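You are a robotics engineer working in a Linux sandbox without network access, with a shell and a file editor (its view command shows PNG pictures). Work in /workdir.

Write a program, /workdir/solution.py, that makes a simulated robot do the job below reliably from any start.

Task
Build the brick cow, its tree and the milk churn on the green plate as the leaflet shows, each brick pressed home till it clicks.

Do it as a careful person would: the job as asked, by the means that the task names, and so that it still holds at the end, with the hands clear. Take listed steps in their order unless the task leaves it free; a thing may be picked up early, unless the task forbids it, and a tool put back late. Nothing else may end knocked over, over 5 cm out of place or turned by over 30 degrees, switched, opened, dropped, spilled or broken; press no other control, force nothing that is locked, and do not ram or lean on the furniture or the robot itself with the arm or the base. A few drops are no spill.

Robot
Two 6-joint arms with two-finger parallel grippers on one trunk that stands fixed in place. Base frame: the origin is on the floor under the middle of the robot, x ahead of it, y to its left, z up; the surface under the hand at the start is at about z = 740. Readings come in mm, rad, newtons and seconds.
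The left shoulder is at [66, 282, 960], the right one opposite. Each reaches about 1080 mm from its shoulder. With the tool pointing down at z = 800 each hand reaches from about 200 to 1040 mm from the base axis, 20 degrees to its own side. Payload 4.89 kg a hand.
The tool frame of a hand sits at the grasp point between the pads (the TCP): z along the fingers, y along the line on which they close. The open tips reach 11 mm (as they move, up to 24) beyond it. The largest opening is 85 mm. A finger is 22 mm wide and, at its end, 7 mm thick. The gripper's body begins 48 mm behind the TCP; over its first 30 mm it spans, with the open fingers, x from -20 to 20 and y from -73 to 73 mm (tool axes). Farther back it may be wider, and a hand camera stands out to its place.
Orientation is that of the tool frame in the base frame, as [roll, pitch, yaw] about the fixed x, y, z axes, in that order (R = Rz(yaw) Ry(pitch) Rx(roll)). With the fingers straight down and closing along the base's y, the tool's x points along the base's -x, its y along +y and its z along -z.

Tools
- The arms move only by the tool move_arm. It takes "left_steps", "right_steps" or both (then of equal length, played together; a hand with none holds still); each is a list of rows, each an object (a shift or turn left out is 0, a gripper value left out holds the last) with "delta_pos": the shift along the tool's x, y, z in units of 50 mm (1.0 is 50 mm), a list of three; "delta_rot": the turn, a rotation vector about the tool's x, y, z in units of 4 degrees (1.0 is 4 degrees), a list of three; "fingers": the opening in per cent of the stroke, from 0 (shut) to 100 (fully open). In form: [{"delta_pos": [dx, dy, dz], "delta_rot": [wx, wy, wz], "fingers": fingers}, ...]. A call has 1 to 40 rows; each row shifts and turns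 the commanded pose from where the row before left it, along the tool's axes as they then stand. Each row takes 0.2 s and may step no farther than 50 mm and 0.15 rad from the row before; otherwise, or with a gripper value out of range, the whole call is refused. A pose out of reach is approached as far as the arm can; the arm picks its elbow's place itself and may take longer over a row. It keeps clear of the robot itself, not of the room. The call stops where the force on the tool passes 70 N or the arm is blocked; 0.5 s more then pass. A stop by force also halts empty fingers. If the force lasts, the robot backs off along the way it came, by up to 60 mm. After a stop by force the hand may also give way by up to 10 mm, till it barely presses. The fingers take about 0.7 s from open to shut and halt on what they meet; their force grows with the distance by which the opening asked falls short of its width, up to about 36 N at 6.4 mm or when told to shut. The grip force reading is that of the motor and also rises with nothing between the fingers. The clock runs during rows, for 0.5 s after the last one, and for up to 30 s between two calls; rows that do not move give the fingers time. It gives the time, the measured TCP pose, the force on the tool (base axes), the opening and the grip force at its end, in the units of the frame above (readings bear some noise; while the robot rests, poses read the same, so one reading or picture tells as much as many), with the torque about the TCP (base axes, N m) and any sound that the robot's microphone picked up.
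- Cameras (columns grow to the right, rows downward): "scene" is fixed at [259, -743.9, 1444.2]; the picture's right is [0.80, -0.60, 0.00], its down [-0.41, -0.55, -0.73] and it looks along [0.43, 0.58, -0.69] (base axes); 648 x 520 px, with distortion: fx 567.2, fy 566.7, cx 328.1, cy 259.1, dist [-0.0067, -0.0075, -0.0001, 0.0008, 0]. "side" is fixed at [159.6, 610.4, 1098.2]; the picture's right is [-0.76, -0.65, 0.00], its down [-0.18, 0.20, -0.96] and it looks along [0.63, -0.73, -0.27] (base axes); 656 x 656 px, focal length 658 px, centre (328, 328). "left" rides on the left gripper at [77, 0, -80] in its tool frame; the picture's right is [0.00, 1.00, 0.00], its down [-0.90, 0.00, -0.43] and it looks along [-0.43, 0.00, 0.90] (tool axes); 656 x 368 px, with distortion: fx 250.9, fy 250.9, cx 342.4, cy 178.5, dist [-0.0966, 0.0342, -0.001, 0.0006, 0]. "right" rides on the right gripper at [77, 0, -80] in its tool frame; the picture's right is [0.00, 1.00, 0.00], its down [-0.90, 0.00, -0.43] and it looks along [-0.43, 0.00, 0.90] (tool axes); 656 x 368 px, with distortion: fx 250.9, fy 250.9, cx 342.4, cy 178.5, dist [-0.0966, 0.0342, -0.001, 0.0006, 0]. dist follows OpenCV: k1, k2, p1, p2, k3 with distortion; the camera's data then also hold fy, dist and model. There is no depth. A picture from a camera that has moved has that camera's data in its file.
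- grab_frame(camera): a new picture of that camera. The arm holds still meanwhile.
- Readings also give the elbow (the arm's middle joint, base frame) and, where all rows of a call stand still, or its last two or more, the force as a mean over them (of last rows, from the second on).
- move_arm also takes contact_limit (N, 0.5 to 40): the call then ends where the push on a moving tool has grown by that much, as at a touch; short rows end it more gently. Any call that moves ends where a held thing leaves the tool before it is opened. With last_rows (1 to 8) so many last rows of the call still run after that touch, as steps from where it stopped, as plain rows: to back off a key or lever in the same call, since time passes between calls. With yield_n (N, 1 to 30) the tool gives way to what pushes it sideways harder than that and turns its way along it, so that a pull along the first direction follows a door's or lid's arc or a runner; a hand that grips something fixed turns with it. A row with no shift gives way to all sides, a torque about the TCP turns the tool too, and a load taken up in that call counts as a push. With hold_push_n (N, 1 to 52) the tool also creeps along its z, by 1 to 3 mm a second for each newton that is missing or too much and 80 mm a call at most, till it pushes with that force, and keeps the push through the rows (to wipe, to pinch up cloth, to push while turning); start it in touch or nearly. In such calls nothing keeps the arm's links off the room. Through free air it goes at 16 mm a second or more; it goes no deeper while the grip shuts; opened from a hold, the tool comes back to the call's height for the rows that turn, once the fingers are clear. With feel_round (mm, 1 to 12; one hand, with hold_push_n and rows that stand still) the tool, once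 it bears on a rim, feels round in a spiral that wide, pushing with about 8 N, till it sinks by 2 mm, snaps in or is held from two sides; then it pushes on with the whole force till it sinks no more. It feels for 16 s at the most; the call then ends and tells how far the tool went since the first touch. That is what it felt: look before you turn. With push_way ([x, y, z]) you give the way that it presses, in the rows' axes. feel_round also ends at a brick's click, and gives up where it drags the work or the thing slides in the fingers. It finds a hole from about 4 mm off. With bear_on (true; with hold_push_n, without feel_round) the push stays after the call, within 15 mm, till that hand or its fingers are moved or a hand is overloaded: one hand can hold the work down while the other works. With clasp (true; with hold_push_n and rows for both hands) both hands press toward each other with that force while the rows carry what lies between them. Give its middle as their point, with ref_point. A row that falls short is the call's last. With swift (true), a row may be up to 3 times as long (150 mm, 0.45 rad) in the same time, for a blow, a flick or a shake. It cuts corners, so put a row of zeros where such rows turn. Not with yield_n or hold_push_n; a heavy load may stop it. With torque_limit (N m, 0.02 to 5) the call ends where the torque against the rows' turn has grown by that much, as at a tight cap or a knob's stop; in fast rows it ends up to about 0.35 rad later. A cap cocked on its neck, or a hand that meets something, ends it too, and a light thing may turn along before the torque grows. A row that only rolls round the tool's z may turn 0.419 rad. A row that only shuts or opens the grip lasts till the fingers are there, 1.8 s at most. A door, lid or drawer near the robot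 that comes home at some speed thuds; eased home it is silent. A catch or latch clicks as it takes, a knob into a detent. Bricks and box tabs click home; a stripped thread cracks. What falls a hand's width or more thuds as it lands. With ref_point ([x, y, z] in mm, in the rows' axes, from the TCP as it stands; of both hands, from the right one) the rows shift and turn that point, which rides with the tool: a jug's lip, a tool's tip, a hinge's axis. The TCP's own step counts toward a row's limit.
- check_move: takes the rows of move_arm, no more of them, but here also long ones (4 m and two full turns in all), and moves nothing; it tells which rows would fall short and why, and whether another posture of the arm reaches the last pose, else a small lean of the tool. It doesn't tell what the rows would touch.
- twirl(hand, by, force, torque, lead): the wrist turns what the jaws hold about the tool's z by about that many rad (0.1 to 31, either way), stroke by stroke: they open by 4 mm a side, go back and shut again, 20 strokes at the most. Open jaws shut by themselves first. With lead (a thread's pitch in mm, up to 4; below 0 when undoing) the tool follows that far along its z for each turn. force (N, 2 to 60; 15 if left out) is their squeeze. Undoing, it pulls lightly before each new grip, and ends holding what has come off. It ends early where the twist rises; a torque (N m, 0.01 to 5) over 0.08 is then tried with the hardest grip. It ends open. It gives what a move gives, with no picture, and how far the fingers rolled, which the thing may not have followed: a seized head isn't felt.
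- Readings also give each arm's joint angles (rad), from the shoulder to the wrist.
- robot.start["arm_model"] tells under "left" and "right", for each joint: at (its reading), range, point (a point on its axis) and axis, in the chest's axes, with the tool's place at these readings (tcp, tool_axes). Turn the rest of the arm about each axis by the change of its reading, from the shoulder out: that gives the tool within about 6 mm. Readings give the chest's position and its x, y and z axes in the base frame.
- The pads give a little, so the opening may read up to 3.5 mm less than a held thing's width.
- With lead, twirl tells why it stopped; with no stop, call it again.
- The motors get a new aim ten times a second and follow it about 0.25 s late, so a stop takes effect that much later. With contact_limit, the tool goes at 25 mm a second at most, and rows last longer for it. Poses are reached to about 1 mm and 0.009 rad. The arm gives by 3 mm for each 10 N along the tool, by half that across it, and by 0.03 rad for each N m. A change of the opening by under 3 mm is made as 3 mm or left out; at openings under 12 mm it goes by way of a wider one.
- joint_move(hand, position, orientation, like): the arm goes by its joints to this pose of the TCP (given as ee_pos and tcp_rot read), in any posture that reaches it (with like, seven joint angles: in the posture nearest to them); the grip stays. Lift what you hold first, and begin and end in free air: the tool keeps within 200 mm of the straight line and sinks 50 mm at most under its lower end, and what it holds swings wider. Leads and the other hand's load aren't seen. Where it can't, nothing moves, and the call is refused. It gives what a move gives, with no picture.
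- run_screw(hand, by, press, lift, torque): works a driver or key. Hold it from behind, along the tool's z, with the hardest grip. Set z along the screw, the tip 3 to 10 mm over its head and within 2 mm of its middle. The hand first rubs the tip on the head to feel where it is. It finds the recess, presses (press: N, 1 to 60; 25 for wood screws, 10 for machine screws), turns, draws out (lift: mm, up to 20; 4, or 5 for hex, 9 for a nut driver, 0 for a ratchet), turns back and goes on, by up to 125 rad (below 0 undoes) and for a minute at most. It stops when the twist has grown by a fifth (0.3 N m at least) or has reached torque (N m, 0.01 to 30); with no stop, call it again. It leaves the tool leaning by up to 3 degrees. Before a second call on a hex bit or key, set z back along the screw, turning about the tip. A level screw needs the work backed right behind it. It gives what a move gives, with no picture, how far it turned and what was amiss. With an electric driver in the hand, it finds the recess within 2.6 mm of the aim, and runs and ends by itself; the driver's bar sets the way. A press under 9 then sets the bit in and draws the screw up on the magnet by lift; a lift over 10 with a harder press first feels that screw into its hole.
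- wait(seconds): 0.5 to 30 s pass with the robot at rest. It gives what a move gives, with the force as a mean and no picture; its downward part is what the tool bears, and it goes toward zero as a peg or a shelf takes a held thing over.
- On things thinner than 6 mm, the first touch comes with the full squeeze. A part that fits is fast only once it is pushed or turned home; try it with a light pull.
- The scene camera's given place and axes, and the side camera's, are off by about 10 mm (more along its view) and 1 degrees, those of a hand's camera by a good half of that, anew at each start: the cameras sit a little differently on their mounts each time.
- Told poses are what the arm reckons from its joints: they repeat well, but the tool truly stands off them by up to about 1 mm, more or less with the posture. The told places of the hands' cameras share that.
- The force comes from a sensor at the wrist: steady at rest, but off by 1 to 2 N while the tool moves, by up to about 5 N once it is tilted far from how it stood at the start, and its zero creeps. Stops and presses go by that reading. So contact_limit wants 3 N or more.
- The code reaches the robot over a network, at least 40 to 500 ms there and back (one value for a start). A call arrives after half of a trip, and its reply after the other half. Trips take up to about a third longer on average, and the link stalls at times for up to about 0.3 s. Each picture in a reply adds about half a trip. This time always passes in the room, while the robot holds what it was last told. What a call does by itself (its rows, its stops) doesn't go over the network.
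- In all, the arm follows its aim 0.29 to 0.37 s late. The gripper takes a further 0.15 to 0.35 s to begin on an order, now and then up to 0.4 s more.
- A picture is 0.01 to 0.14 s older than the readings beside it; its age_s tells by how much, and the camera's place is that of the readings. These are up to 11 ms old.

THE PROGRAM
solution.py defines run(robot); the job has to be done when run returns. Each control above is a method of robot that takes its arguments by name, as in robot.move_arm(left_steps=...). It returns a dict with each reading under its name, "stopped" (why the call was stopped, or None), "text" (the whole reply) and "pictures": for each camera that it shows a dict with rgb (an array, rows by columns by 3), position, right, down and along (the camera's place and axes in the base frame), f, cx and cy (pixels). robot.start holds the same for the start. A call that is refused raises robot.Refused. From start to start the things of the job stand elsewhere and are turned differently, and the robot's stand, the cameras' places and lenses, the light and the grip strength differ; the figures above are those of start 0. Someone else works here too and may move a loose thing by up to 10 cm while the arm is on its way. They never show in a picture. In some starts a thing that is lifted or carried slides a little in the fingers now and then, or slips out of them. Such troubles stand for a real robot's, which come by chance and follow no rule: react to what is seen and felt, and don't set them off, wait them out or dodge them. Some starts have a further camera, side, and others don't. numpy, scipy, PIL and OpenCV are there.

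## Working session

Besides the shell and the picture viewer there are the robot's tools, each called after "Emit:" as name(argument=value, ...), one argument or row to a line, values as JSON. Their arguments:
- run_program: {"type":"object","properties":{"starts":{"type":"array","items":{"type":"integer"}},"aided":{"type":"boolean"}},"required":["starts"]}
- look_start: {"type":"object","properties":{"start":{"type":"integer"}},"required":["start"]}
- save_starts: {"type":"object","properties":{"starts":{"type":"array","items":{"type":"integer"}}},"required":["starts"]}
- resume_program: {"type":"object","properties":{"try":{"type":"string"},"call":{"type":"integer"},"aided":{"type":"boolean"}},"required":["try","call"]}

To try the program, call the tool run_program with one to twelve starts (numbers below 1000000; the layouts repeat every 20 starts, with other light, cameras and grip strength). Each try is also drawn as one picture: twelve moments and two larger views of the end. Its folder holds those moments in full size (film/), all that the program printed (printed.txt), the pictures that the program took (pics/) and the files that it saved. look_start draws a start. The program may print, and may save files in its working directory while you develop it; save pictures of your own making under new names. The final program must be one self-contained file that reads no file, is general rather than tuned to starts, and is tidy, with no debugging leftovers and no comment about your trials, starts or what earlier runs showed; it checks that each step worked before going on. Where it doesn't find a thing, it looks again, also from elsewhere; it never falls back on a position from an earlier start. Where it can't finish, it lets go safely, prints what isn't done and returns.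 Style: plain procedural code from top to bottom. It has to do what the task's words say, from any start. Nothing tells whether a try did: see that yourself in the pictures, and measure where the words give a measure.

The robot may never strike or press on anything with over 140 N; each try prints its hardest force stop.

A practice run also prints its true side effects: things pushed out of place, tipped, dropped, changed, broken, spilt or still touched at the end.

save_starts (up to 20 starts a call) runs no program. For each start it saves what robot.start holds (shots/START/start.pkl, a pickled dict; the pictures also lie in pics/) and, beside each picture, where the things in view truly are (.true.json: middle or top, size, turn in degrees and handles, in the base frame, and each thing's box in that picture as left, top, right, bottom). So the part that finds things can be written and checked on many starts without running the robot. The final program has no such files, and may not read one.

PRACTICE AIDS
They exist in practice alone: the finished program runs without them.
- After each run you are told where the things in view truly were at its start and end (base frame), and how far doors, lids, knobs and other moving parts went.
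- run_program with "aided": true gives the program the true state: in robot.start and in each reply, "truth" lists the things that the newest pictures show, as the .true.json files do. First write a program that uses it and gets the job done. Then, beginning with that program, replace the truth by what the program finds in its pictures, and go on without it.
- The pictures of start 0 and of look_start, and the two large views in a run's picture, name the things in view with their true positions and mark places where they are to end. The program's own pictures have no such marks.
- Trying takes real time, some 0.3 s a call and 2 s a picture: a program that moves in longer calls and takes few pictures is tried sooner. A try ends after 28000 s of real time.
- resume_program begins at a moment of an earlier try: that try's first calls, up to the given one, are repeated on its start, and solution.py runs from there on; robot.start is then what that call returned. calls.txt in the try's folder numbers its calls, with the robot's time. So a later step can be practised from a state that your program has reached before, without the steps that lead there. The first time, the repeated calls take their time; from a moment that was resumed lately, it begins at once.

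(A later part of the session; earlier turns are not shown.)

Emit:
run_program(
  starts=[71,73,76,78,79,80,81,82],
  aided=true,
)

```text
start 71: the program ran to its end; ended at 2036 s after 1127 calls; force stops 0; side effects: cow on the floor; picture: runs/025_start71/film.png
truly, at the start (base frame, mm): green base plate middle [586.0, -73.0, 745.0], turned -87.0 degrees; black two-by-two brick middle [453.0, -99.0, 752.0], turned -77.0 degrees; black two-by-two brick middle [752.0, 23.0, 752.0], turned -99.0 degrees; white two-by-two brick middle [670.0, -301.0, 752.0], turned 119.0 degrees; white two-by-two brick middle [508.0, 126.0, 752.0], turned -102.0 degrees; white two-by-six brick middle [537.0, 248.0, 752.0], turned -81.0 degrees; brown two-by-two brick middle [551.0, 391.0, 752.0], turned 20.0 degrees; white two-by-two brick middle [488.0, 461.0, 752.0], turned -66.0 degrees; brown two-by-three brick middle [468.0, 239.0, 752.0], turned 143.0 degrees; white two-by-four building plate middle [681.0, 111.0, 745.0], turned 11.0 degrees; red two-by-three brick middle [845.0, 190.0, 752.0], turned -50.0 degrees; white two-by-four brick middle [508.0, -543.0, 752.0], turned 87.0 degrees; brown two-by-four brick middle [815.0, 282.0, 752.0], turned 173.0 degrees; pink two-by-two sloped brick middle [581.0, -352.0, 752.0], turned -74.0 degrees; yellow round brick middle [693.0, -151.0, 752.0], turned 107.0 degrees; yellow round brick middle [714.0, -402.0, 752.0], turned 31.0 degrees
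truly, at the end (base frame, mm): green base plate middle [588.0, -72.0, 745.0], turned -87.0 degrees; black two-by-two brick middle [625.0, -150.0, 758.0], turned -87.0 degrees; black two-by-two brick middle [621.0, -86.0, 758.0], turned -87.0 degrees; white two-by-two brick middle [625.0, -150.0, 777.0], turned 93.0 degrees; white two-by-two brick middle [621.0, -86.0, 777.0], turned -177.0 degrees; white two-by-six brick middle [623.0, -118.0, 797.0], turned -87.0 degrees; brown two-by-two brick middle [625.0, -150.0, 816.0], turned 3.0 degrees; white two-by-two brick middle [623.0, -118.0, 816.0], turned -177.0 degrees; brown two-by-three brick middle [621.0, -78.0, 816.0], turned 93.0 degrees; white two-by-four building plate middle [624.0, -134.0, 829.0], turned -87.0 degrees; red two-by-three brick middle [621.0, -78.0, 835.0], turned -87.0 degrees; white two-by-four brick middle [621.0, -70.0, 854.0], turned -87.0 degrees; brown two-by-four brick middle [622.0, -86.0, 873.0], turned 3.0 degrees; pink two-by-two sloped brick middle [620.0, -54.0, 873.0], turned 93.0 degrees; yellow round brick middle [597.0, -79.0, 893.0], turned 3.0 degrees; yellow round brick middle [645.0, -76.0, 892.0], turned 35.0 degrees
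] at [680.28 -295.40 787.93]
231|415 !plate found [588.00 -71.00 739.64 0.00 0.00 93.28]
243|432 !voted white 2x6 [676.00 -306.00 775.64] 2.73
255|456 !lying white 2x6 [676.00 -306.00 783.64] 3.49 misfit 15.03 centre [682.23 -309.59 787.44] up [0.04 -1.00 -0.00] x [-0.03 -0.00 1.00]
255|456 !righting right width 31.80 approach [-0.01 0.71 -0.71] release [0.03 -0.71 -0.71] up [0.00 -0.00 1.00] at [680.58 -305.07 739.66]
286|521 !put back white 2x6
333|616 !no click brown 2x2
436|812 !put back white 2x4
474|893 !dropped brown 2x4
474|893 !search [744.10 115.70]
497|929 !FAULT drop from 70 shift 19.82 brown 2x4
502|937 !dropped brown 2x4
504|939 !search [621.70 -104.70]
516|955 !voted brown 2x4 [764.00 -278.00 743.64] 4.88
529|986 !lying brown 2x4 [768.00 -294.00 743.64] 9.41 misfit 13.19 centre [761.83 -283.86 754.31] up [-0.90 -0.42 -0.06] x [0.43 -0.90 -0.11]
529|986 !righting right width 63.80 approach [0.61 0.37 -0.70] release [-0.23 -0.67 -0.71] up [-0.02 -0.06 1.00] at [696.59 -280.03 740.58]
560|1047 !put back brown 2x4
575|1078 !dropped brown 2x4
575|1078 !search [684.40 -207.50]
621|1158 !FAULT drop from 7 shift 0 pink slope
626|1167 !dropped pink slope
628|1168 !landed [0.11 -0.12 3.38 0.13 -0.11 0.07]
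628|1168 !no click pink slope
643|1191 !no click pink slope
688|1268 !search [693.00 -151.00]
701|1284 !voted yellow round [694.16 -149.68 747.64] 1.92
713|1312 !standing yellow round yellow round [693.00 -151.00]
746|1382 !dropped brown round
746|1382 !search [745.20 -191.90]
789|1463 !FAULT drop from 7 shift 0 grey round
794|1472 !dropped grey round
797|1476 !landed [-0.01 0.21 3.62 0.03 0.02 -0.01]
797|1476 !no click grey round
822|1528 !FAULT drop from 70 shift -13.35 brown round
827|1537 !dropped brown round
829|1539 !search [539.40 -10.80]
842|1556 !voted brown round [416.00 -6.00 743.64] 0.57
893|1627 !voted brown round [628.00 -158.00 751.64] 0.29
945|1708 !voted brown round [400.00 -2.00 767.64] 1.79
957|1744 !lying brown round [396.00 6.00 743.64] 0.12 misfit 148.20 centre [384.18 17.91 768.28] up [-0.92 0.35 0.19] x [0.17 -0.08 0.98]
957|1744 !no plan brown round
1009|1825 !voted brown round [624.00 -154.00 743.64] 0.23
1061|1907 !voted brown round [622.28 -157.87 755.64] 0.20
1113|1989 !voted brown round [404.00 -2.00 767.64] 1.74
1125|2023 !lying brown round [396.00 -10.00 743.64] 0.06 misfit 154.62 centre [402.90 5.90 755.45] up [-0.03 0.04 1.00] x [0.99 -0.09 0.04]
Not done: brown round, lime 4x4 plate, lime 2x2
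calls 1128 real s 1166

start 73: the program ran to its end; ended at 1572 s after 983 calls; force stops 0; side effects: none; picture: runs/025_start73/film.png
truly, at the start (base frame, mm): green base plate middle [724.0, -218.0, 745.0], turned -7.0 degrees; black two-by-two brick middle [514.0, 86.0, 752.0], turned 32.0 degrees; black two-by-two brick middle [781.0, -107.0, 752.0], turned -148.0 degrees; white two-by-two brick middle [543.0, -370.0, 752.0], turned -45.0 degrees; white two-by-two brick middle [621.0, 198.0, 752.0], turned 23.0 degrees; white two-by-six brick middle [686.0, 11.0, 752.0], turned -138.0 degrees; brown two-by-two brick middle [557.0, -11.0, 752.0], turned 137.0 degrees; white two-by-two brick middle [623.0, 128.0, 752.0], turned -22.0 degrees; brown two-by-three brick middle [574.0, -177.0, 752.0], turned 22.0 degrees; white two-by-four building plate middle [710.0, 199.0, 745.0], turned -105.0 degrees; red two-by-three brick middle [568.0, -90.0, 752.0], turned 127.0 degrees; white two-by-four brick middle [834.0, -500.0, 752.0], turned -164.0 degrees; brown two-by-four brick middle [816.0, 164.0, 752.0], turned 53.0 degrees; pink two-by-two sloped brick middle [606.0, -650.0, 752.0], turned -87.0 degrees; yellow round brick middle [669.0, -332.0, 752.0], turned -119.0 degrees; yellow round brick middle [517.0, -248.0, 752.0], turned 63.0 degrees
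truly, at the end (base frame, mm): green base plate middle [726.0, -221.0, 745.0], turned -7.0 degrees; black two-by-two brick middle [809.0, -200.0, 758.0], turned -7.0 degrees; black two-by-two brick middle [746.0, -192.0, 758.0], turned 173.0 degrees; white two-by-two brick middle [746.0, -192.0, 777.0], turned -7.0 degrees; white two-by-two brick middle [809.0, -200.0, 777.0], turned -97.0 degrees; white two-by-six brick middle [778.0, -196.0, 797.0], turned 173.0 degrees; brown two-by-two brick middle [809.0, -200.0, 816.0], turned 83.0 degrees; white two-by-two brick middle [778.0, -195.0, 816.0], turned -97.0 degrees; brown two-by-three brick middle [738.0, -190.0, 816.0], turned -7.0 degrees; white two-by-four building plate middle [794.0, -197.0, 829.0], turned 173.0 degrees; red two-by-three brick middle [738.0, -190.0, 835.0], turned 173.0 degrees; white two-by-four brick middle [730.0, -189.0, 854.0], turned 173.0 degrees; brown two-by-four brick middle [746.0, -191.0, 873.0], turned 83.0 degrees; pink two-by-two sloped brick middle [715.0, -187.0, 874.0], turned 173.0 degrees; yellow round brick middle [1211.0, 11.0, 748.0], turned -61.0 degrees; yellow round brick middle [741.0, -166.0, 893.0], turned 86.0 degrees
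134|236 !FAULT drop from 70 shift -17.14 white 2x2
139|244 !dropped white 2x2
141|245 !search [805.80 -214.00]
153|260 !voted white 2x2 [804.00 -250.00 751.54] 3.66
165|283 !standing white 2x2 white 2x2 [799.00 -250.00]
165|283 !righting right width 31.80 approach [0.00 0.00 -1.00] release [0.00 0.00 -1.00] up [0.00 0.00 1.00] at [800.00 -390.00 739.54]
187|326 !plate found [724.00 -220.00 739.54 0.00 0.00 173.30]
201|345 !search [800.00 -390.00]
213|359 !voted white 2x2 [808.00 -390.00 747.54] 3.60
225|382 !lying white 2x2 [796.00 -390.00 759.54] 5.43 misfit 10.17 centre [800.25 -390.64 752.05] up [-0.02 0.04 -1.00] x [0.14 0.99 0.03]
225|382 !righting right width 31.80 approach [0.70 -0.08 -0.71] release [-0.56 -0.43 -0.71] up [-0.79 -0.61 0.02] at [798.56 -391.12 755.44]
247|425 !voted white 2x2 [792.00 -398.00 751.54] 3.73
259|448 !lying white 2x2 [788.00 -398.00 767.54] 6.43 misfit 10.49 centre [789.58 -399.18 756.53] up [-0.78 -0.62 -0.03] x [0.62 -0.78 0.06]
259|448 !righting right width 31.80 approach [0.58 0.41 -0.71] release [-0.07 -0.70 -0.71] up [-0.00 -0.03 1.00] at [798.55 -404.60 740.10]
319|551 !FAULT drop from 70 shift 8.79 white 2x2
324|559 !dropped white 2x2
326|561 !landed [0.36 7.98 4.30 0.07 -0.27 -2.19]
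550|930 !FAULT drop from 7 shift 0 pink slope
555|938 !dropped pink slope
557|940 !landed [-0.64 0.05 3.57 -0.39 0.09 0.27]
557|940 !no click pink slope
572|961 !no click pink slope
606|1006 !firm up {'click': 12, 'pop': 0} 1
623|1029 !firm up {'click': 12, 'pop': 0} 1
623|1029 !no click pink slope
651|1072 !FAULT drop from 70 shift 14.57 yellow round
656|1080 !dropped yellow round
658|1082 !search [727.40 -172.20]
670|1096 !voted yellow round [280.00 -850.00 743.54] -0.02
721|1164 !voted yellow round [280.00 -850.00 743.54] -0.02
773|1242 !voted yellow round [752.00 -194.00 755.54] 0.11
792|1284 !no plan yellow round
843|1354 !voted yellow round [280.00 -850.00 743.54] -0.02
895|1431 !voted yellow round [280.00 -850.00 743.54] -0.02
947|1507 !voted yellow round [812.00 -198.00 743.54] 0.34
965|1545 !firm up {'click': 13, 'pop': 0} 1
982|1569 !firm up {'click': 13, 'pop': 0} 1
Not done: yellow round, brown round, grey round, brown round, lime 4x4 plate, lime 2x2, a joint that has not clicked home
calls 984 real s 919

start 76: the program ran to its end; ended at 2027 s after 1232 calls; force stops 0; side effects: none; picture: runs/025_start76/film.png
truly, at the start (base frame, mm): green base plate middle [644.0, -161.0, 745.0], turned -89.0 degrees; black two-by-two brick middle [774.0, 269.0, 752.0], turned 8.0 degrees; black two-by-two brick middle [679.0, -22.0, 752.0], turned 180.0 degrees; white two-by-two brick middle [644.0, -350.0, 752.0], turned 175.0 degrees; white two-by-two brick middle [712.0, 250.0, 752.0], turned 166.0 degrees; white two-by-six brick middle [721.0, 150.0, 752.0], turned 18.0 degrees; brown two-by-two brick middle [580.0, 56.0, 752.0], turned -146.0 degrees; white two-by-two brick middle [762.0, -87.0, 752.0], turned 28.0 degrees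; brown two-by-three brick middle [665.0, 38.0, 752.0], turned -173.0 degrees; white two-by-four building plate middle [529.0, 258.0, 745.0], turned -116.0 degrees; red two-by-three brick middle [758.0, -171.0, 752.0], turned 143.0 degrees; white two-by-four brick middle [576.0, -305.0, 752.0], turned -168.0 degrees; brown two-by-four brick middle [847.0, 306.0, 752.0], turned 175.0 degrees; pink two-by-two sloped brick middle [783.0, -293.0, 752.0], turned -2.0 degrees; yellow round brick middle [836.0, -346.0, 752.0], turned 50.0 degrees; yellow round brick middle [524.0, -14.0, 752.0], turned 171.0 degrees
truly, at the end (base frame, mm): green base plate middle [641.0, -158.0, 745.0], turned -89.0 degrees; black two-by-two brick middle [609.0, -143.0, 758.0], turned 1.0 degrees; black two-by-two brick middle [607.0, -79.0, 758.0], turned -179.0 degrees; white two-by-two brick middle [609.0, -111.0, 816.0], turned -89.0 degrees; white two-by-two brick middle [608.0, -79.0, 777.0], turned 1.0 degrees; white two-by-six brick middle [608.0, -111.0, 797.0], turned 91.0 degrees; brown two-by-two brick middle [608.0, -79.0, 816.0], turned -89.0 degrees; white two-by-two brick middle [609.0, -143.0, 777.0], turned 91.0 degrees; brown two-by-three brick middle [610.0, -151.0, 816.0], turned -89.0 degrees; white two-by-four building plate middle [608.0, -95.0, 829.0], turned -89.0 degrees; red two-by-three brick middle [610.0, -151.0, 835.0], turned -88.0 degrees; white two-by-four brick middle [610.0, -159.0, 854.0], turned -89.0 degrees; brown two-by-four brick middle [610.0, -143.0, 873.0], turned -179.0 degrees; pink two-by-two sloped brick middle [611.0, -175.0, 873.0], turned -89.0 degrees; yellow round brick middle [587.0, -152.0, 893.0], turned -75.0 degrees; yellow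 round brick middle [634.0, -151.0, 892.0], turned 156.0 degrees
0.05] x [-0.26 0.97 0.01]
506|826 !righting left width 23.70 approach [0.22 -0.67 -0.71] release [-0.18 0.68 -0.71] up [0.97 0.26 0.00] at [745.63 197.76 787.47]
528|870 !voted white 2x6 [756.00 206.00 751.46] 3.34
540|892 !lying white 2x6 [756.00 206.00 743.46] 4.51 misfit 5.47 centre [757.88 200.08 788.50] up [0.96 0.26 0.02] x [-0.02 0.00 1.00]
540|892 !righting left width 31.80 approach [-0.48 -0.14 -0.87] release [0.68 0.19 -0.71] up [0.23 0.06 0.97] at [747.71 192.11 750.96]
571|946 !put back white 2x6
683|1127 !put back red 2x3
756|1251 !missed left [2.53 -4.46 1.29 -0.00 0.00 0.01] [900.57 299.11 814.29] [-0.50 0.30 0.30]
801|1321 !dropped pink slope
801|1321 !search [669.40 -241.00]
813|1336 !voted pink slope [700.00 -274.00 743.46] 5.87
825|1360 !lying pink slope [700.00 -274.00 743.46] 11.72 misfit 4.32 centre [698.94 -274.48 755.65] up [-0.20 -0.08 0.98] x [0.52 -0.86 0.03]
825|1360 !righting right width 31.80 approach [0.18 0.11 -0.98] release [0.00 -0.00 -1.00] up [-0.02 0.03 1.00] at [740.22 -330.35 740.01]
847|1396 !plate found [643.00 -158.00 739.46 0.00 0.00 -88.70]
870|1429 !FAULT drop from 7 shift 0 pink slope
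875|1436 !dropped pink slope
877|1438 !landed [1.53 0.70 3.75 0.47 -0.15 0.23]
877|1438 !no click pink slope
900|1474 !put back yellow round
915|1502 !dropped yellow round
915|1502 !search [523.30 -13.40]
927|1514 !voted yellow round [548.00 2.00 743.46] 3.14
939|1537 !lying yellow round [552.00 2.00 743.46] 6.39 misfit 10.17 centre [550.81 2.27 747.14] up [0.81 0.47 -0.34] x [-0.49 0.87 0.03]
939|1537 !righting right width 15.67 approach [-0.61 -0.35 -0.71] release [0.61 0.35 -0.71] up [0.30 0.17 0.94] at [552.53 17.22 742.13]
971|1594 !dropped yellow round
971|1594 !search [569.10 -13.60]
994|1627 !FAULT drop from 35 shift -16.99 yellow round
999|1635 !dropped yellow round
1001|1636 !search [596.30 -167.60]
1013|1651 !voted yellow round [543.76 -168.41 743.46] 2.13
1025|1673 !lying yellow round [543.76 -168.41 743.46] 5.35 misfit 11.75 centre [543.45 -167.80 747.25] up [-0.83 -0.54 0.18] x [0.13 0.12 0.98]
1025|1673 !righting left width 15.67 approach [0.59 0.38 -0.71] release [-0.42 -0.27 -0.87] up [-0.07 -0.05 1.00] at [649.86 3.43 740.12]
1049|1724 !plate found [642.00 -158.00 739.46 0.00 0.00 -88.88]
1138|1873 !FAULT drop from 7 shift 0 grey round
1143|1881 !dropped grey round
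1146|1884 !landed [-0.80 0.66 3.65 -0.21 -0.07 0.09]
1146|1884 !no click grey round
The cow, the tree and the churn are built.
calls 1233 real s 1157

start 78: the program ran to its end; ended at 801 s after 593 calls; force stops 0; side effects: cow on the floor; picture: runs/025_start78/film.png
truly, at the start (base frame, mm): green base plate middle [709.0, -159.0, 745.0], turned -87.0 degrees; black two-by-two brick middle [594.0, 241.0, 752.0], turned 82.0 degrees; black two-by-two brick middle [907.0, -334.0, 752.0], turned 124.0 degrees; white two-by-two brick middle [721.0, -294.0, 752.0], turned -4.0 degrees; white two-by-two brick middle [612.0, 139.0, 752.0], turned 163.0 degrees; white two-by-six brick middle [790.0, 223.0, 752.0], turned 169.0 degrees; brown two-by-two brick middle [714.0, 140.0, 752.0], turned -38.0 degrees; white two-by-two brick middle [631.0, 8.0, 752.0], turned -17.0 degrees; brown two-by-three brick middle [908.0, -8.0, 752.0], turned -108.0 degrees; white two-by-four building plate middle [787.0, 43.0, 745.0], turned -156.0 degrees; red two-by-three brick middle [593.0, -74.0, 752.0], turned -119.0 degrees; white two-by-four brick middle [679.0, -459.0, 752.0], turned -47.0 degrees; brown two-by-four brick middle [684.0, 16.0, 752.0], turned -91.0 degrees; pink two-by-two sloped brick middle [644.0, -303.0, 752.0], turned -174.0 degrees; yellow round brick middle [617.0, -354.0, 752.0], turned 55.0 degrees; yellow round brick middle [715.0, -337.0, 752.0], turned -144.0 degrees
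truly, at the end (base frame, mm): green base plate middle [709.0, -159.0, 745.0], turned -88.0 degrees; black two-by-two brick middle [677.0, -144.0, 758.0], turned 2.0 degrees; black two-by-two brick middle [674.0, -80.0, 758.0], turned 92.0 degrees; white two-by-two brick middle [674.0, -80.0, 777.0], turned 2.0 degrees; white two-by-two brick middle [677.0, -144.0, 777.0], turned 92.0 degrees; white two-by-six brick middle [675.0, -112.0, 797.0], turned 92.0 degrees; brown two-by-two brick middle [674.0, -80.0, 816.0], turned 2.0 degrees; white two-by-two brick middle [675.0, -112.0, 816.0], turned -88.0 degrees; brown two-by-three brick middle [677.0, -152.0, 816.0], turned 92.0 degrees; white two-by-four building plate middle [675.0, -96.0, 829.0], turned -88.0 degrees; red two-by-three brick middle [677.0, -152.0, 835.0], turned -88.0 degrees; white two-by-four brick middle [23.0, -276.0, 12.0], turned -75.0 degrees; brown two-by-four brick middle [684.0, 16.0, 752.0], turned -91.0 degrees; pink two-by-two sloped brick middle [644.0, -303.0, 752.0], turned -174.0 degrees; yellow round brick middle [617.0, -354.0, 752.0], turned 55.0 degrees; yellow round brick middle [715.0, -338.0, 752.0], turned -144.0 degrees
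313|464 !FAULT drop from 50 shift -15.40 white 2x4
318|470 !dropped white 2x4
320|472 !search [662.20 -153.10]
332|485 !voted white 2x4 [1092.00 -618.00 743.95] 0.88
383|537 !voted white 2x4 [644.00 -294.00 743.95] 0.53
435|599 !voted white 2x4 [960.00 602.00 775.95] 0.74
435|599 !no plan white 2x4
487|662 !voted white 2x4 [644.00 -294.00 743.95] 0.49
539|725 !voted white 2x4 [644.00 -294.00 743.95] 0.50
591|789 !voted white 2x4 [960.00 602.00 771.95] 0.72
Not done: white 2x4, brown 2x4, pink slope, yellow round, yellow round, brown round, grey round, brown round, lime 4x4 plate, lime 2x2
calls 594 real s 571

start 79: the program ran to its end; ended at 1448 s after 983 calls; force stops 0; side effects: none; picture: runs/025_start79/film.png
truly, at the start (base frame, mm): green base plate middle [504.0, 26.0, 745.0], turned -1.0 degrees; black two-by-two brick middle [656.0, 133.0, 752.0], turned -105.0 degrees; black two-by-two brick middle [559.0, -203.0, 752.0], turned 172.0 degrees; white two-by-two brick middle [682.0, -294.0, 752.0], turned -87.0 degrees; white two-by-two brick middle [511.0, 426.0, 752.0], turned 124.0 degrees; white two-by-six brick middle [760.0, 89.0, 752.0], turned -123.0 degrees; brown two-by-two brick middle [553.0, 227.0, 752.0], turned 5.0 degrees; white two-by-two brick middle [530.0, 294.0, 752.0], turned -42.0 degrees; brown two-by-three brick middle [544.0, 148.0, 752.0], turned -43.0 degrees; white two-by-four building plate middle [713.0, -79.0, 745.0], turned 42.0 degrees; red two-by-three brick middle [607.0, -118.0, 752.0], turned 162.0 degrees; white two-by-four brick middle [481.0, -91.0, 752.0], turned -89.0 degrees; brown two-by-four brick middle [768.0, 222.0, 752.0], turned -48.0 degrees; pink two-by-two sloped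 brick middle [528.0, -344.0, 752.0], turned -125.0 degrees; yellow round brick middle [495.0, -163.0, 752.0], turned -151.0 degrees; yellow round brick middle [526.0, -397.0, 752.0], turned 3.0 degrees
truly, at the end (base frame, mm): green base plate middle [507.0, 26.0, 745.0], turned -5.0 degrees; black two-by-two brick middle [525.0, 56.0, 758.0], turned 175.0 degrees; black two-by-two brick middle [589.0, 51.0, 758.0], turned 175.0 degrees; white two-by-two brick middle [589.0, 51.0, 777.0], turned -95.0 degrees; white two-by-two brick middle [525.0, 56.0, 777.0], turned 85.0 degrees; white two-by-six brick middle [557.0, 54.0, 797.0], turned 175.0 degrees; brown two-by-two brick middle [589.0, 51.0, 816.0], turned -5.0 degrees; white two-by-two brick middle [557.0, 54.0, 816.0], turned -5.0 degrees; brown two-by-three brick middle [517.0, 57.0, 816.0], turned -5.0 degrees; white two-by-four building plate middle [573.0, 52.0, 829.0], turned -5.0 degrees; red two-by-three brick middle [517.0, 57.0, 835.0], turned 175.0 degrees; white two-by-four brick middle [509.0, 58.0, 854.0], turned -5.0 degrees; brown two-by-four brick middle [525.0, 57.0, 873.0], turned -95.0 degrees; pink two-by-two sloped brick middle [493.0, 59.0, 873.0], turned 175.0 degrees; yellow round brick middle [519.0, 81.0, 893.0], turned -126.0 degrees; yellow round brick middle [515.0, 33.0, 893.0], turned 15.0 degrees
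88|131 !search [559.00 -204.00]
152|221 !FAULT drop from 50 shift 17.07 white 2x2
157|228 !dropped white 2x2
159|229 !search [583.90 71.90]
205|291 !put back white 2x2
309|442 !FAULT drop from 35 shift -13.82 brown 2x3
314|449 !dropped brown 2x3
316|450 !search [517.70 70.40]
328|461 !voted brown 2x3 [472.00 186.00 744.25] 3.97
340|481 !lying brown 2x3 [468.00 178.00 760.25] 9.55 misfit 22.88 centre [469.42 182.43 762.36] up [0.21 -0.76 0.62] x [-0.22 0.58 0.78]
340|481 !righting right width 31.80 approach [-0.04 0.26 -0.97] release [0.15 -0.48 -0.87] up [0.04 -0.11 0.99] at [481.90 184.02 743.05]
429|620 !FAULT drop from 50 shift 9.33 white 2x4 plate
434|627 !dropped white 2x4 plate
436|628 !search [572.50 62.90]
448|639 !voted white 2x4 plate [597.47 65.89 824.25] 1.86
460|658 !standing white 2x4 plate white 2x4 plate [572.00 64.00]
460|658 !righting left width 31.80 approach [0.00 0.00 -1.00] release [0.00 0.00 -1.00] up [0.00 0.00 1.00] at [580.00 190.00 740.25]
482|694 !plate found [503.00 24.00 740.25 0.00 0.00 178.19]
571|821 !FAULT drop from 7 shift 0 pink slope
576|829 !dropped pink slope
578|830 !search [489.40 57.10]
590|841 !voted pink slope [500.95 57.49 844.25] 1.72
602|861 !standing pink slope pink slope [490.00 57.00]
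602|861 !righting right width 31.80 approach [-0.00 0.00 -1.00] release [-0.00 0.00 -1.00] up [0.00 0.00 1.00] at [540.00 170.00 740.25]
625|905 !plate found [503.00 23.00 740.25 0.00 0.00 178.22]
686|996 !dropped yellow round
686|996 !search [537.50 -160.30]
698|1007 !voted yellow round [548.00 -214.00 744.25] 3.41
710|1027 !lying yellow round [548.00 -214.00 744.25] 7.06 misfit 5.48 centre [546.81 -213.71 748.46] up [0.99 -0.11 -0.12] x [0.11 -0.04 0.99]
710|1027 !righting right width 15.68 approach [-0.70 0.08 -0.71] release [0.70 -0.08 -0.71] up [0.11 -0.01 0.99] at [557.03 -211.92 741.16]
785|1151 !FAULT drop from 7 shift 0 grey round
790|1158 !dropped grey round
793|1161 !landed [-0.17 -0.73 3.39 0.21 -0.02 -0.49]
793|1161 !no click grey round
808|1181 !no click grey round
824|1202 !no click from above grey round
844|1232 !no click grey round
859|1252 !no click grey round
953|1409 !firm up {'click': 20, 'pop': 1} 1
969|1429 !firm up {'click': 20, 'pop': 1} 1
982|1445 !firm up {'click': 21, 'pop': 1} 0
The cow, the tree and the churn are built.
calls 984 real s 903

start 80: the program ran to its end; ended at 1594 s after 1116 calls; force stops 0; side effects: none; picture: runs/025_start80/film.png
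truly, at the start (base frame, mm): green base plate middle [662.0, -115.0, 745.0], turned 34.0 degrees; black two-by-two brick middle [726.0, 323.0, 752.0], turned -10.0 degrees; black two-by-two brick middle [663.0, -407.0, 752.0], turned -46.0 degrees; white two-by-two brick middle [694.0, -485.0, 752.0], turned 137.0 degrees; white two-by-two brick middle [917.0, 186.0, 752.0], turned 135.0 degrees; white two-by-six brick middle [937.0, 48.0, 752.0], turned 92.0 degrees; brown two-by-two brick middle [727.0, 46.0, 752.0], turned 88.0 degrees; white two-by-two brick middle [590.0, 152.0, 752.0], turned -167.0 degrees; brown two-by-three brick middle [675.0, 220.0, 752.0], turned 168.0 degrees; white two-by-four building plate middle [803.0, 44.0, 745.0], turned -130.0 degrees; red two-by-three brick middle [637.0, 55.0, 752.0], turned 40.0 degrees; white two-by-four brick middle [661.0, -342.0, 752.0], turned -171.0 degrees; brown two-by-four brick middle [829.0, 184.0, 752.0], turned 179.0 degrees; pink two-by-two sloped brick middle [626.0, -562.0, 752.0], turned 172.0 degrees; yellow round brick middle [570.0, -513.0, 752.0], turned 98.0 degrees; yellow round brick middle [720.0, -266.0, 752.0], turned 82.0 degrees
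truly, at the end (base frame, mm): green base plate middle [672.0, -109.0, 745.0], turned 34.0 degrees; black two-by-two brick middle [668.0, -74.0, 758.0], turned -56.0 degrees; black two-by-two brick middle [721.0, -38.0, 758.0], turned 34.0 degrees; white two-by-two brick middle [668.0, -74.0, 777.0], turned -146.0 degrees; white two-by-two brick middle [695.0, -56.0, 816.0], turned -146.0 degrees; white two-by-six brick middle [695.0, -56.0, 797.0], turned -146.0 degrees; brown two-by-two brick middle [721.0, -39.0, 816.0], turned 124.0 degrees; white two-by-two brick middle [721.0, -38.0, 777.0], turned 124.0 degrees; brown two-by-three brick middle [661.0, -79.0, 816.0], turned -146.0 degrees; white two-by-four building plate middle [708.0, -47.0, 829.0], turned -146.0 degrees; red two-by-three brick middle [661.0, -79.0, 835.0], turned -146.0 degrees; white two-by-four brick middle [655.0, -83.0, 854.0], turned -146.0 degrees; brown two-by-four brick middle [668.0, -74.0, 873.0], turned 124.0 degrees; pink two-by-two sloped brick middle [642.0, -92.0, 874.0], turned -146.0 degrees; yellow round brick middle [648.0, -59.0, 893.0], turned 171.0 degrees; yellow round brick middle [675.0, -99.0, 893.0], turned 146.0 degrees
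751.35] 2.27
650|898 !lying yellow round [603.48 -155.96 755.35] 5.09 misfit 6.51 centre [600.90 -156.65 756.01] up [-0.84 -0.51 -0.20] x [-0.16 -0.12 0.98]
650|898 !righting left width 15.66 approach [0.43 0.26 -0.87] release [-0.16 -0.69 -0.71] up [-0.10 -0.43 0.90] at [577.06 -22.91 742.82]
670|931 !plate found [676.00 -109.00 739.35 -0.00 -0.00 -145.72]
683|948 !voted yellow round [620.00 -146.00 751.35] 3.24
695|968 !lying yellow round [616.00 -150.00 755.35] 6.40 misfit 4.24 centre [616.30 -149.85 756.94] up [-0.78 -0.56 0.27] x [0.59 -0.81 0.03]
695|968 !righting left width 15.67 approach [0.57 0.41 -0.71] release [-0.41 -0.29 -0.87] up [0.01 0.01 1.00] at [588.43 1.68 739.46]
719|1012 !plate found [676.00 -109.00 739.35 -0.00 -0.00 -145.32]
782|1104 !FAULT drop from 7 shift 0 grey round
787|1110 !dropped grey round
790|1113 !landed [0.26 0.23 3.80 0.18 -0.05 -0.00]
790|1113 !no click grey round
805|1133 !no click grey round
854|1208 !FAULT drop from 70 shift 13.64 lime 4x4 plate
859|1215 !dropped lime 4x4 plate
861|1217 !search [626.80 -180.20]
874|1229 !voted lime 4x4 plate [542.91 -216.17 755.35] 3.87
886|1248 !lying lime 4x4 plate [554.91 -224.17 755.35] 9.54 misfit 13.66 centre [571.60 -214.99 752.12] up [0.20 -0.17 -0.97] x [0.58 0.81 -0.02]
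886|1248 !righting left width 63.80 approach [-0.01 -0.01 -1.00] release [-0.21 0.15 -0.97] up [0.00 -0.00 -1.00] at [615.79 93.01 750.27]
888|1260 !missed left [-2.18 3.09 1.43 -0.00 0.00 -0.00] [572.15 -214.22 854.09] [0.10 0.00 0.00]
911|1293 !plate found [674.00 -109.00 739.35 -0.00 -0.00 -146.32]
923|1304 !voted lime 4x4 plate [644.00 98.00 743.35] 5.38
935|1326 !lying lime 4x4 plate [640.00 94.00 743.35] 10.93 misfit 6.65 centre [615.81 93.02 743.79] up [-0.03 0.02 -1.00] x [0.81 -0.58 -0.03]
935|1326 !righting right width 63.80 approach [0.57 -0.41 -0.71] release [0.14 -0.69 -0.71] up [0.20 -0.98 0.03] at [622.15 79.65 771.23]
958|1372 !voted lime 4x4 plate [640.00 82.00 771.35] 4.79
970|1392 !lying lime 4x4 plate [636.00 82.00 767.35] 10.12 misfit 9.22 centre [623.36 75.33 771.01] up [0.19 -0.98 0.01] x [-0.02 0.01 1.00]
970|1392 !righting left width 63.80 approach [-0.04 0.26 -0.97] release [0.14 -0.69 -0.71] up [0.09 -0.48 0.87] at [620.84 85.70 755.00]
1063|1529 !firm up {'click': 19, 'pop': 0} 1
1080|1549 !firm up {'click': 19, 'pop': 0} 1
1097|1569 !firm up {'click': 19, 'pop': 0} 1
1114|1588 !firm up {'click': 19, 'pop': 0} 1
Not done: a joint that has not clicked home
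calls 1117 real s 1042

start 81: the program ran to its end; ended at 2160 s after 1421 calls; force stops 0; side effects: none; picture: runs/025_start81/film.png
truly, at the start (base frame, mm): green base plate middle [757.0, -238.0, 745.0], turned -7.0 degrees; black two-by-two brick middle [842.0, 183.0, 752.0], turned 177.0 degrees; black two-by-two brick middle [734.0, -591.0, 752.0], turned -116.0 degrees; white two-by-two brick middle [608.0, -173.0, 752.0], turned 91.0 degrees; white two-by-two brick middle [547.0, 126.0, 752.0], turned -177.0 degrees; white two-by-six brick middle [687.0, 190.0, 752.0], turned -93.0 degrees; brown two-by-two brick middle [566.0, 208.0, 752.0], turned 122.0 degrees; white two-by-two brick middle [819.0, 81.0, 752.0], turned -118.0 degrees; brown two-by-three brick middle [541.0, -53.0, 752.0], turned -41.0 degrees; white two-by-four building plate middle [523.0, -156.0, 745.0], turned -87.0 degrees; red two-by-three brick middle [694.0, 42.0, 752.0], turned -20.0 degrees; white two-by-four brick middle [538.0, -470.0, 752.0], turned -89.0 degrees; brown two-by-four brick middle [615.0, 382.0, 752.0], turned -73.0 degrees; pink two-by-two sloped brick middle [516.0, -378.0, 752.0], turned -147.0 degrees; yellow round brick middle [717.0, -347.0, 752.0], turned 152.0 degrees; yellow round brick middle [683.0, -365.0, 752.0], turned 88.0 degrees
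truly, at the end (base frame, mm): green base plate middle [762.0, -238.0, 745.0], turned -7.0 degrees; black two-by-two brick middle [782.0, -208.0, 758.0], turned 173.0 degrees; black two-by-two brick middle [846.0, -217.0, 758.0], turned -97.0 degrees; white two-by-two brick middle [846.0, -216.0, 777.0], turned 83.0 degrees; white two-by-two brick middle [782.0, -208.0, 777.0], turned 173.0 degrees; white two-by-six brick middle [814.0, -212.0, 797.0], turned 173.0 degrees; brown two-by-two brick middle [846.0, -216.0, 816.0], turned 83.0 degrees; white two-by-two brick middle [814.0, -212.0, 816.0], turned 173.0 degrees; brown two-by-three brick middle [774.0, -207.0, 816.0], turned -7.0 degrees; white two-by-four building plate middle [830.0, -214.0, 829.0], turned -7.0 degrees; red two-by-three brick middle [774.0, -207.0, 835.0], turned -7.0 degrees; white two-by-four brick middle [767.0, -206.0, 854.0], turned -7.0 degrees; brown two-by-four brick middle [782.0, -208.0, 873.0], turned 83.0 degrees; pink two-by-two sloped brick middle [751.0, -204.0, 874.0], turned 173.0 degrees; yellow round brick middle [772.0, -231.0, 893.0], turned 156.0 degrees; yellow round brick middle [778.0, -183.0, 893.0], turned 110.0 degrees
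e [1088.00 -510.00 759.22] 2.22
628|984 !lying white 2x4 plate [1124.00 -534.00 743.22] -0.02 misfit inf
679|1044 !voted white 2x4 plate [752.00 -58.00 755.22] 3.03
691|1071 !lying white 2x4 plate [752.00 -58.00 791.22] -0.56 misfit 11.72 centre [754.69 -57.04 770.47] up [0.69 0.73 0.02] x [-0.04 0.01 1.00]
743|1135 !voted white 2x4 plate [752.00 -58.00 763.22] 4.26
755|1164 !lying white 2x4 plate [756.00 -58.00 743.22] 2.19 misfit 6.31 centre [754.22 -57.01 772.18] up [0.68 0.73 0.04] x [-0.05 0.00 1.00]
755|1164 !righting left width 31.80 approach [-0.46 -0.53 -0.71] release [0.48 0.51 -0.71] up [-0.02 -0.03 1.00] at [742.42 -67.43 740.34]
844|1325 !FAULT drop from 50 shift -8.57 brown 2x4
849|1332 !dropped brown 2x4
851|1333 !landed [-0.29 -0.16 3.38 0.16 0.21 -0.15]
851|1333 !no click brown 2x4
871|1366 !put back pink slope
886|1396 !dropped pink slope
888|1397 !search [763.10 -224.60]
900|1409 !voted pink slope [721.00 -251.28 751.22] 3.87
912|1430 !standing pink slope pink slope [720.00 -251.00]
912|1430 !righting right width 31.80 approach [0.01 0.26 -0.97] release [0.01 0.26 -0.97] up [0.00 -0.00 1.00] at [580.20 -182.93 739.22]
934|1461 !plate found [759.00 -237.00 739.22 0.00 0.00 173.30]
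946|1474 !voted pink slope [704.00 -250.00 751.22] 3.89
958|1496 !standing pink slope pink slope [702.00 -249.00]
958|1496 !righting left width 31.80 approach [0.26 -0.04 -0.97] release [0.26 -0.04 -0.97] up [-0.00 -0.00 1.00] at [585.47 -190.77 739.22]
982|1545 !plate found [759.00 -237.00 739.22 0.00 0.00 173.35]
1005|1577 !FAULT drop from 7 shift 0 pink slope
1010|1584 !dropped pink slope
1012|1586 !landed [-0.62 -0.07 3.53 -0.16 0.27 -0.03]
1012|1586 !no click pink slope
1027|1605 !no click pink slope
1062|1645 !firm up {'click': 12, 'pop': 0} 1
1079|1665 !firm up {'click': 12, 'pop': 0} 1
1079|1665 !no click pink slope
1166|1796 !FAULT drop from 7 shift 0 grey round
1171|1804 !dropped grey round
1173|1805 !landed [0.75 -0.31 3.49 0.04 -0.15 0.10]
1173|1805 !no click grey round
1188|1826 !no click grey round
1222|1871 !firm up {'click': 15, 'pop': 0} 2
1238|1892 !firm up {'click': 15, 'pop': 0} 2
1255|1914 !firm up {'click': 15, 'pop': 0} 2
1272|1935 !firm up {'click': 15, 'pop': 0} 2
1272|1935 !no click grey round
1370|2093 !firm up {'click': 18, 'pop': 0} 2
1386|2113 !firm up {'click': 18, 'pop': 0} 2
1403|2135 !firm up {'click': 18, 'pop': 0} 2
1420|2156 !firm up {'click': 18, 'pop': 0} 2
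Not done: a joint that has not clicked home
calls 1422 real s 1315

start 82: the program ran to its end; ended at 1765 s after 1134 calls; force stops 0; side effects: none; picture: runs/025_start82/film.png
truly, at the start (base frame, mm): green base plate middle [739.0, -240.0, 745.0], turned 5.0 degrees; black two-by-two brick middle [533.0, -205.0, 752.0], turned 116.0 degrees; black two-by-two brick middle [473.0, -107.0, 752.0], turned 135.0 degrees; white two-by-two brick middle [772.0, -90.0, 752.0], turned 75.0 degrees; white two-by-two brick middle [703.0, -9.0, 752.0], turned 46.0 degrees; white two-by-six brick middle [592.0, 134.0, 752.0], turned 64.0 degrees; brown two-by-two brick middle [650.0, 281.0, 752.0], turned -30.0 degrees; white two-by-two brick middle [501.0, 333.0, 752.0], turned -142.0 degrees; brown two-by-three brick middle [488.0, 49.0, 752.0], turned 133.0 degrees; white two-by-four building plate middle [572.0, -90.0, 745.0], turned 139.0 degrees; red two-by-three brick middle [670.0, -126.0, 752.0], turned 93.0 degrees; white two-by-four brick middle [577.0, -576.0, 752.0], turned 67.0 degrees; brown two-by-four brick middle [775.0, 190.0, 752.0], turned 127.0 degrees; pink two-by-two sloped brick middle [521.0, -280.0, 752.0], turned -26.0 degrees; yellow round brick middle [497.0, -367.0, 752.0], turned 156.0 degrees; yellow round brick middle [748.0, -612.0, 752.0], turned -85.0 degrees
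truly, at the end (base frame, mm): green base plate middle [725.0, -233.0, 745.0], turned -22.0 degrees; black two-by-two brick middle [811.0, -233.0, 758.0], turned 68.0 degrees; black two-by-two brick middle [752.0, -209.0, 758.0], turned 68.0 degrees; white two-by-two brick middle [752.0, -209.0, 777.0], turned 158.0 degrees; white two-by-two brick middle [811.0, -233.0, 777.0], turned -22.0 degrees; white two-by-six brick middle [782.0, -221.0, 797.0], turned -22.0 degrees; brown two-by-two brick middle [811.0, -233.0, 816.0], turned -22.0 degrees; white two-by-two brick middle [782.0, -221.0, 816.0], turned 68.0 degrees; brown two-by-three brick middle [744.0, -206.0, 816.0], turned 158.0 degrees; white two-by-four building plate middle [797.0, -227.0, 829.0], turned 158.0 degrees; red two-by-three brick middle [744.0, -206.0, 835.0], turned -22.0 degrees; white two-by-four brick middle [737.0, -203.0, 854.0], turned 158.0 degrees; brown two-by-four brick middle [751.0, -209.0, 873.0], turned 68.0 degrees; pink two-by-two sloped brick middle [721.0, -198.0, 873.0], turned 158.0 degrees; yellow round brick middle [752.0, -184.0, 893.0], turned 135.0 degrees; yellow round brick middle [735.0, -229.0, 893.0], turned -93.0 degrees
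ft width 31.80 approach [0.71 0.01 -0.71] release [0.02 -0.71 -0.71] up [0.02 -1.00 0.01] at [760.04 -91.82 755.93]
279|427 !voted white 2x2 [760.00 -102.00 764.03] 4.50
291|448 !lying white 2x2 [760.00 -102.00 768.03] 8.51 misfit 7.18 centre [761.45 -104.11 755.09] up [0.03 -1.00 0.06] x [1.00 0.04 0.06]
291|448 !righting right width 31.80 approach [0.02 0.71 -0.71] release [0.03 -0.71 -0.71] up [-0.00 0.06 1.00] at [760.53 -104.32 740.91]
537|865 !FAULT drop from 7 shift 0 pink slope
542|873 !dropped pink slope
544|874 !landed [-0.09 0.80 3.44 -0.16 0.05 0.42]
544|874 !no click pink slope
559|892 !no click pink slope
593|931 !firm up {'click': 13, 'pop': 1} 1
610|951 !firm up {'click': 13, 'pop': 1} 1
610|951 !no click pink slope
693|1087 !FAULT drop from 7 shift 0 grey round
698|1094 !dropped grey round
700|1096 !landed [-0.31 -0.31 3.69 -0.05 0.06 0.43]
700|1096 !no click grey round
715|1117 !no click grey round
749|1162 !firm up {'click': 16, 'pop': 1} 2
765|1183 !firm up {'click': 16, 'pop': 1} 2
782|1205 !firm up {'click': 16, 'pop': 1} 2
799|1226 !firm up {'click': 16, 'pop': 1} 2
799|1226 !no click grey round
817|1249 !no click from above grey round
827|1266 !put back grey round
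841|1294 !put back grey round
858|1319 !plate found [727.00 -234.00 740.03 0.00 0.00 158.21]
897|1385 !FAULT drop from 70 shift -19.69 brown round
902|1392 !dropped brown round
904|1394 !search [673.60 -246.40]
917|1408 !voted brown round [725.35 -248.12 744.03] 2.92
929|1429 !lying brown round [721.35 -248.12 748.03] 5.50 misfit 12.16 centre [721.49 -247.94 765.62] up [0.08 -1.00 0.01] x [-0.05 0.01 1.00]
929|1429 !righting right width 36.91 approach [0.27 0.65 -0.71] release [0.28 -0.65 -0.71] up [0.41 0.19 0.89] at [620.74 -362.79 747.23]
952|1486 !plate found [727.00 -234.00 740.03 0.00 0.00 158.40]
964|1500 !voted brown round [629.00 -364.00 748.03] 2.81
976|1521 !lying brown round [625.00 -364.00 760.03] 6.99 misfit 13.09 centre [623.07 -366.05 754.03] up [0.39 -0.92 0.02] x [0.90 0.38 -0.21]
976|1521 !righting right width 31.76 approach [-0.28 0.65 -0.71] release [0.28 -0.65 -0.71] up [-0.01 0.02 1.00] at [626.02 -364.07 740.32]
1028|1611 !FAULT drop from 70 shift 9.39 lime 4x4 plate
1033|1619 !dropped lime 4x4 plate
1035|1621 !landed [0.19 9.69 4.50 0.23 -0.08 -0.21]
1105|1726 !firm up {'click': 21, 'pop': 2} 1
1121|1746 !firm up {'click': 21, 'pop': 2} 1
1133|1762 !firm up {'click': 22, 'pop': 2} 0
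The cow, the tree and the churn are built.
calls 1135 real s 1121
```

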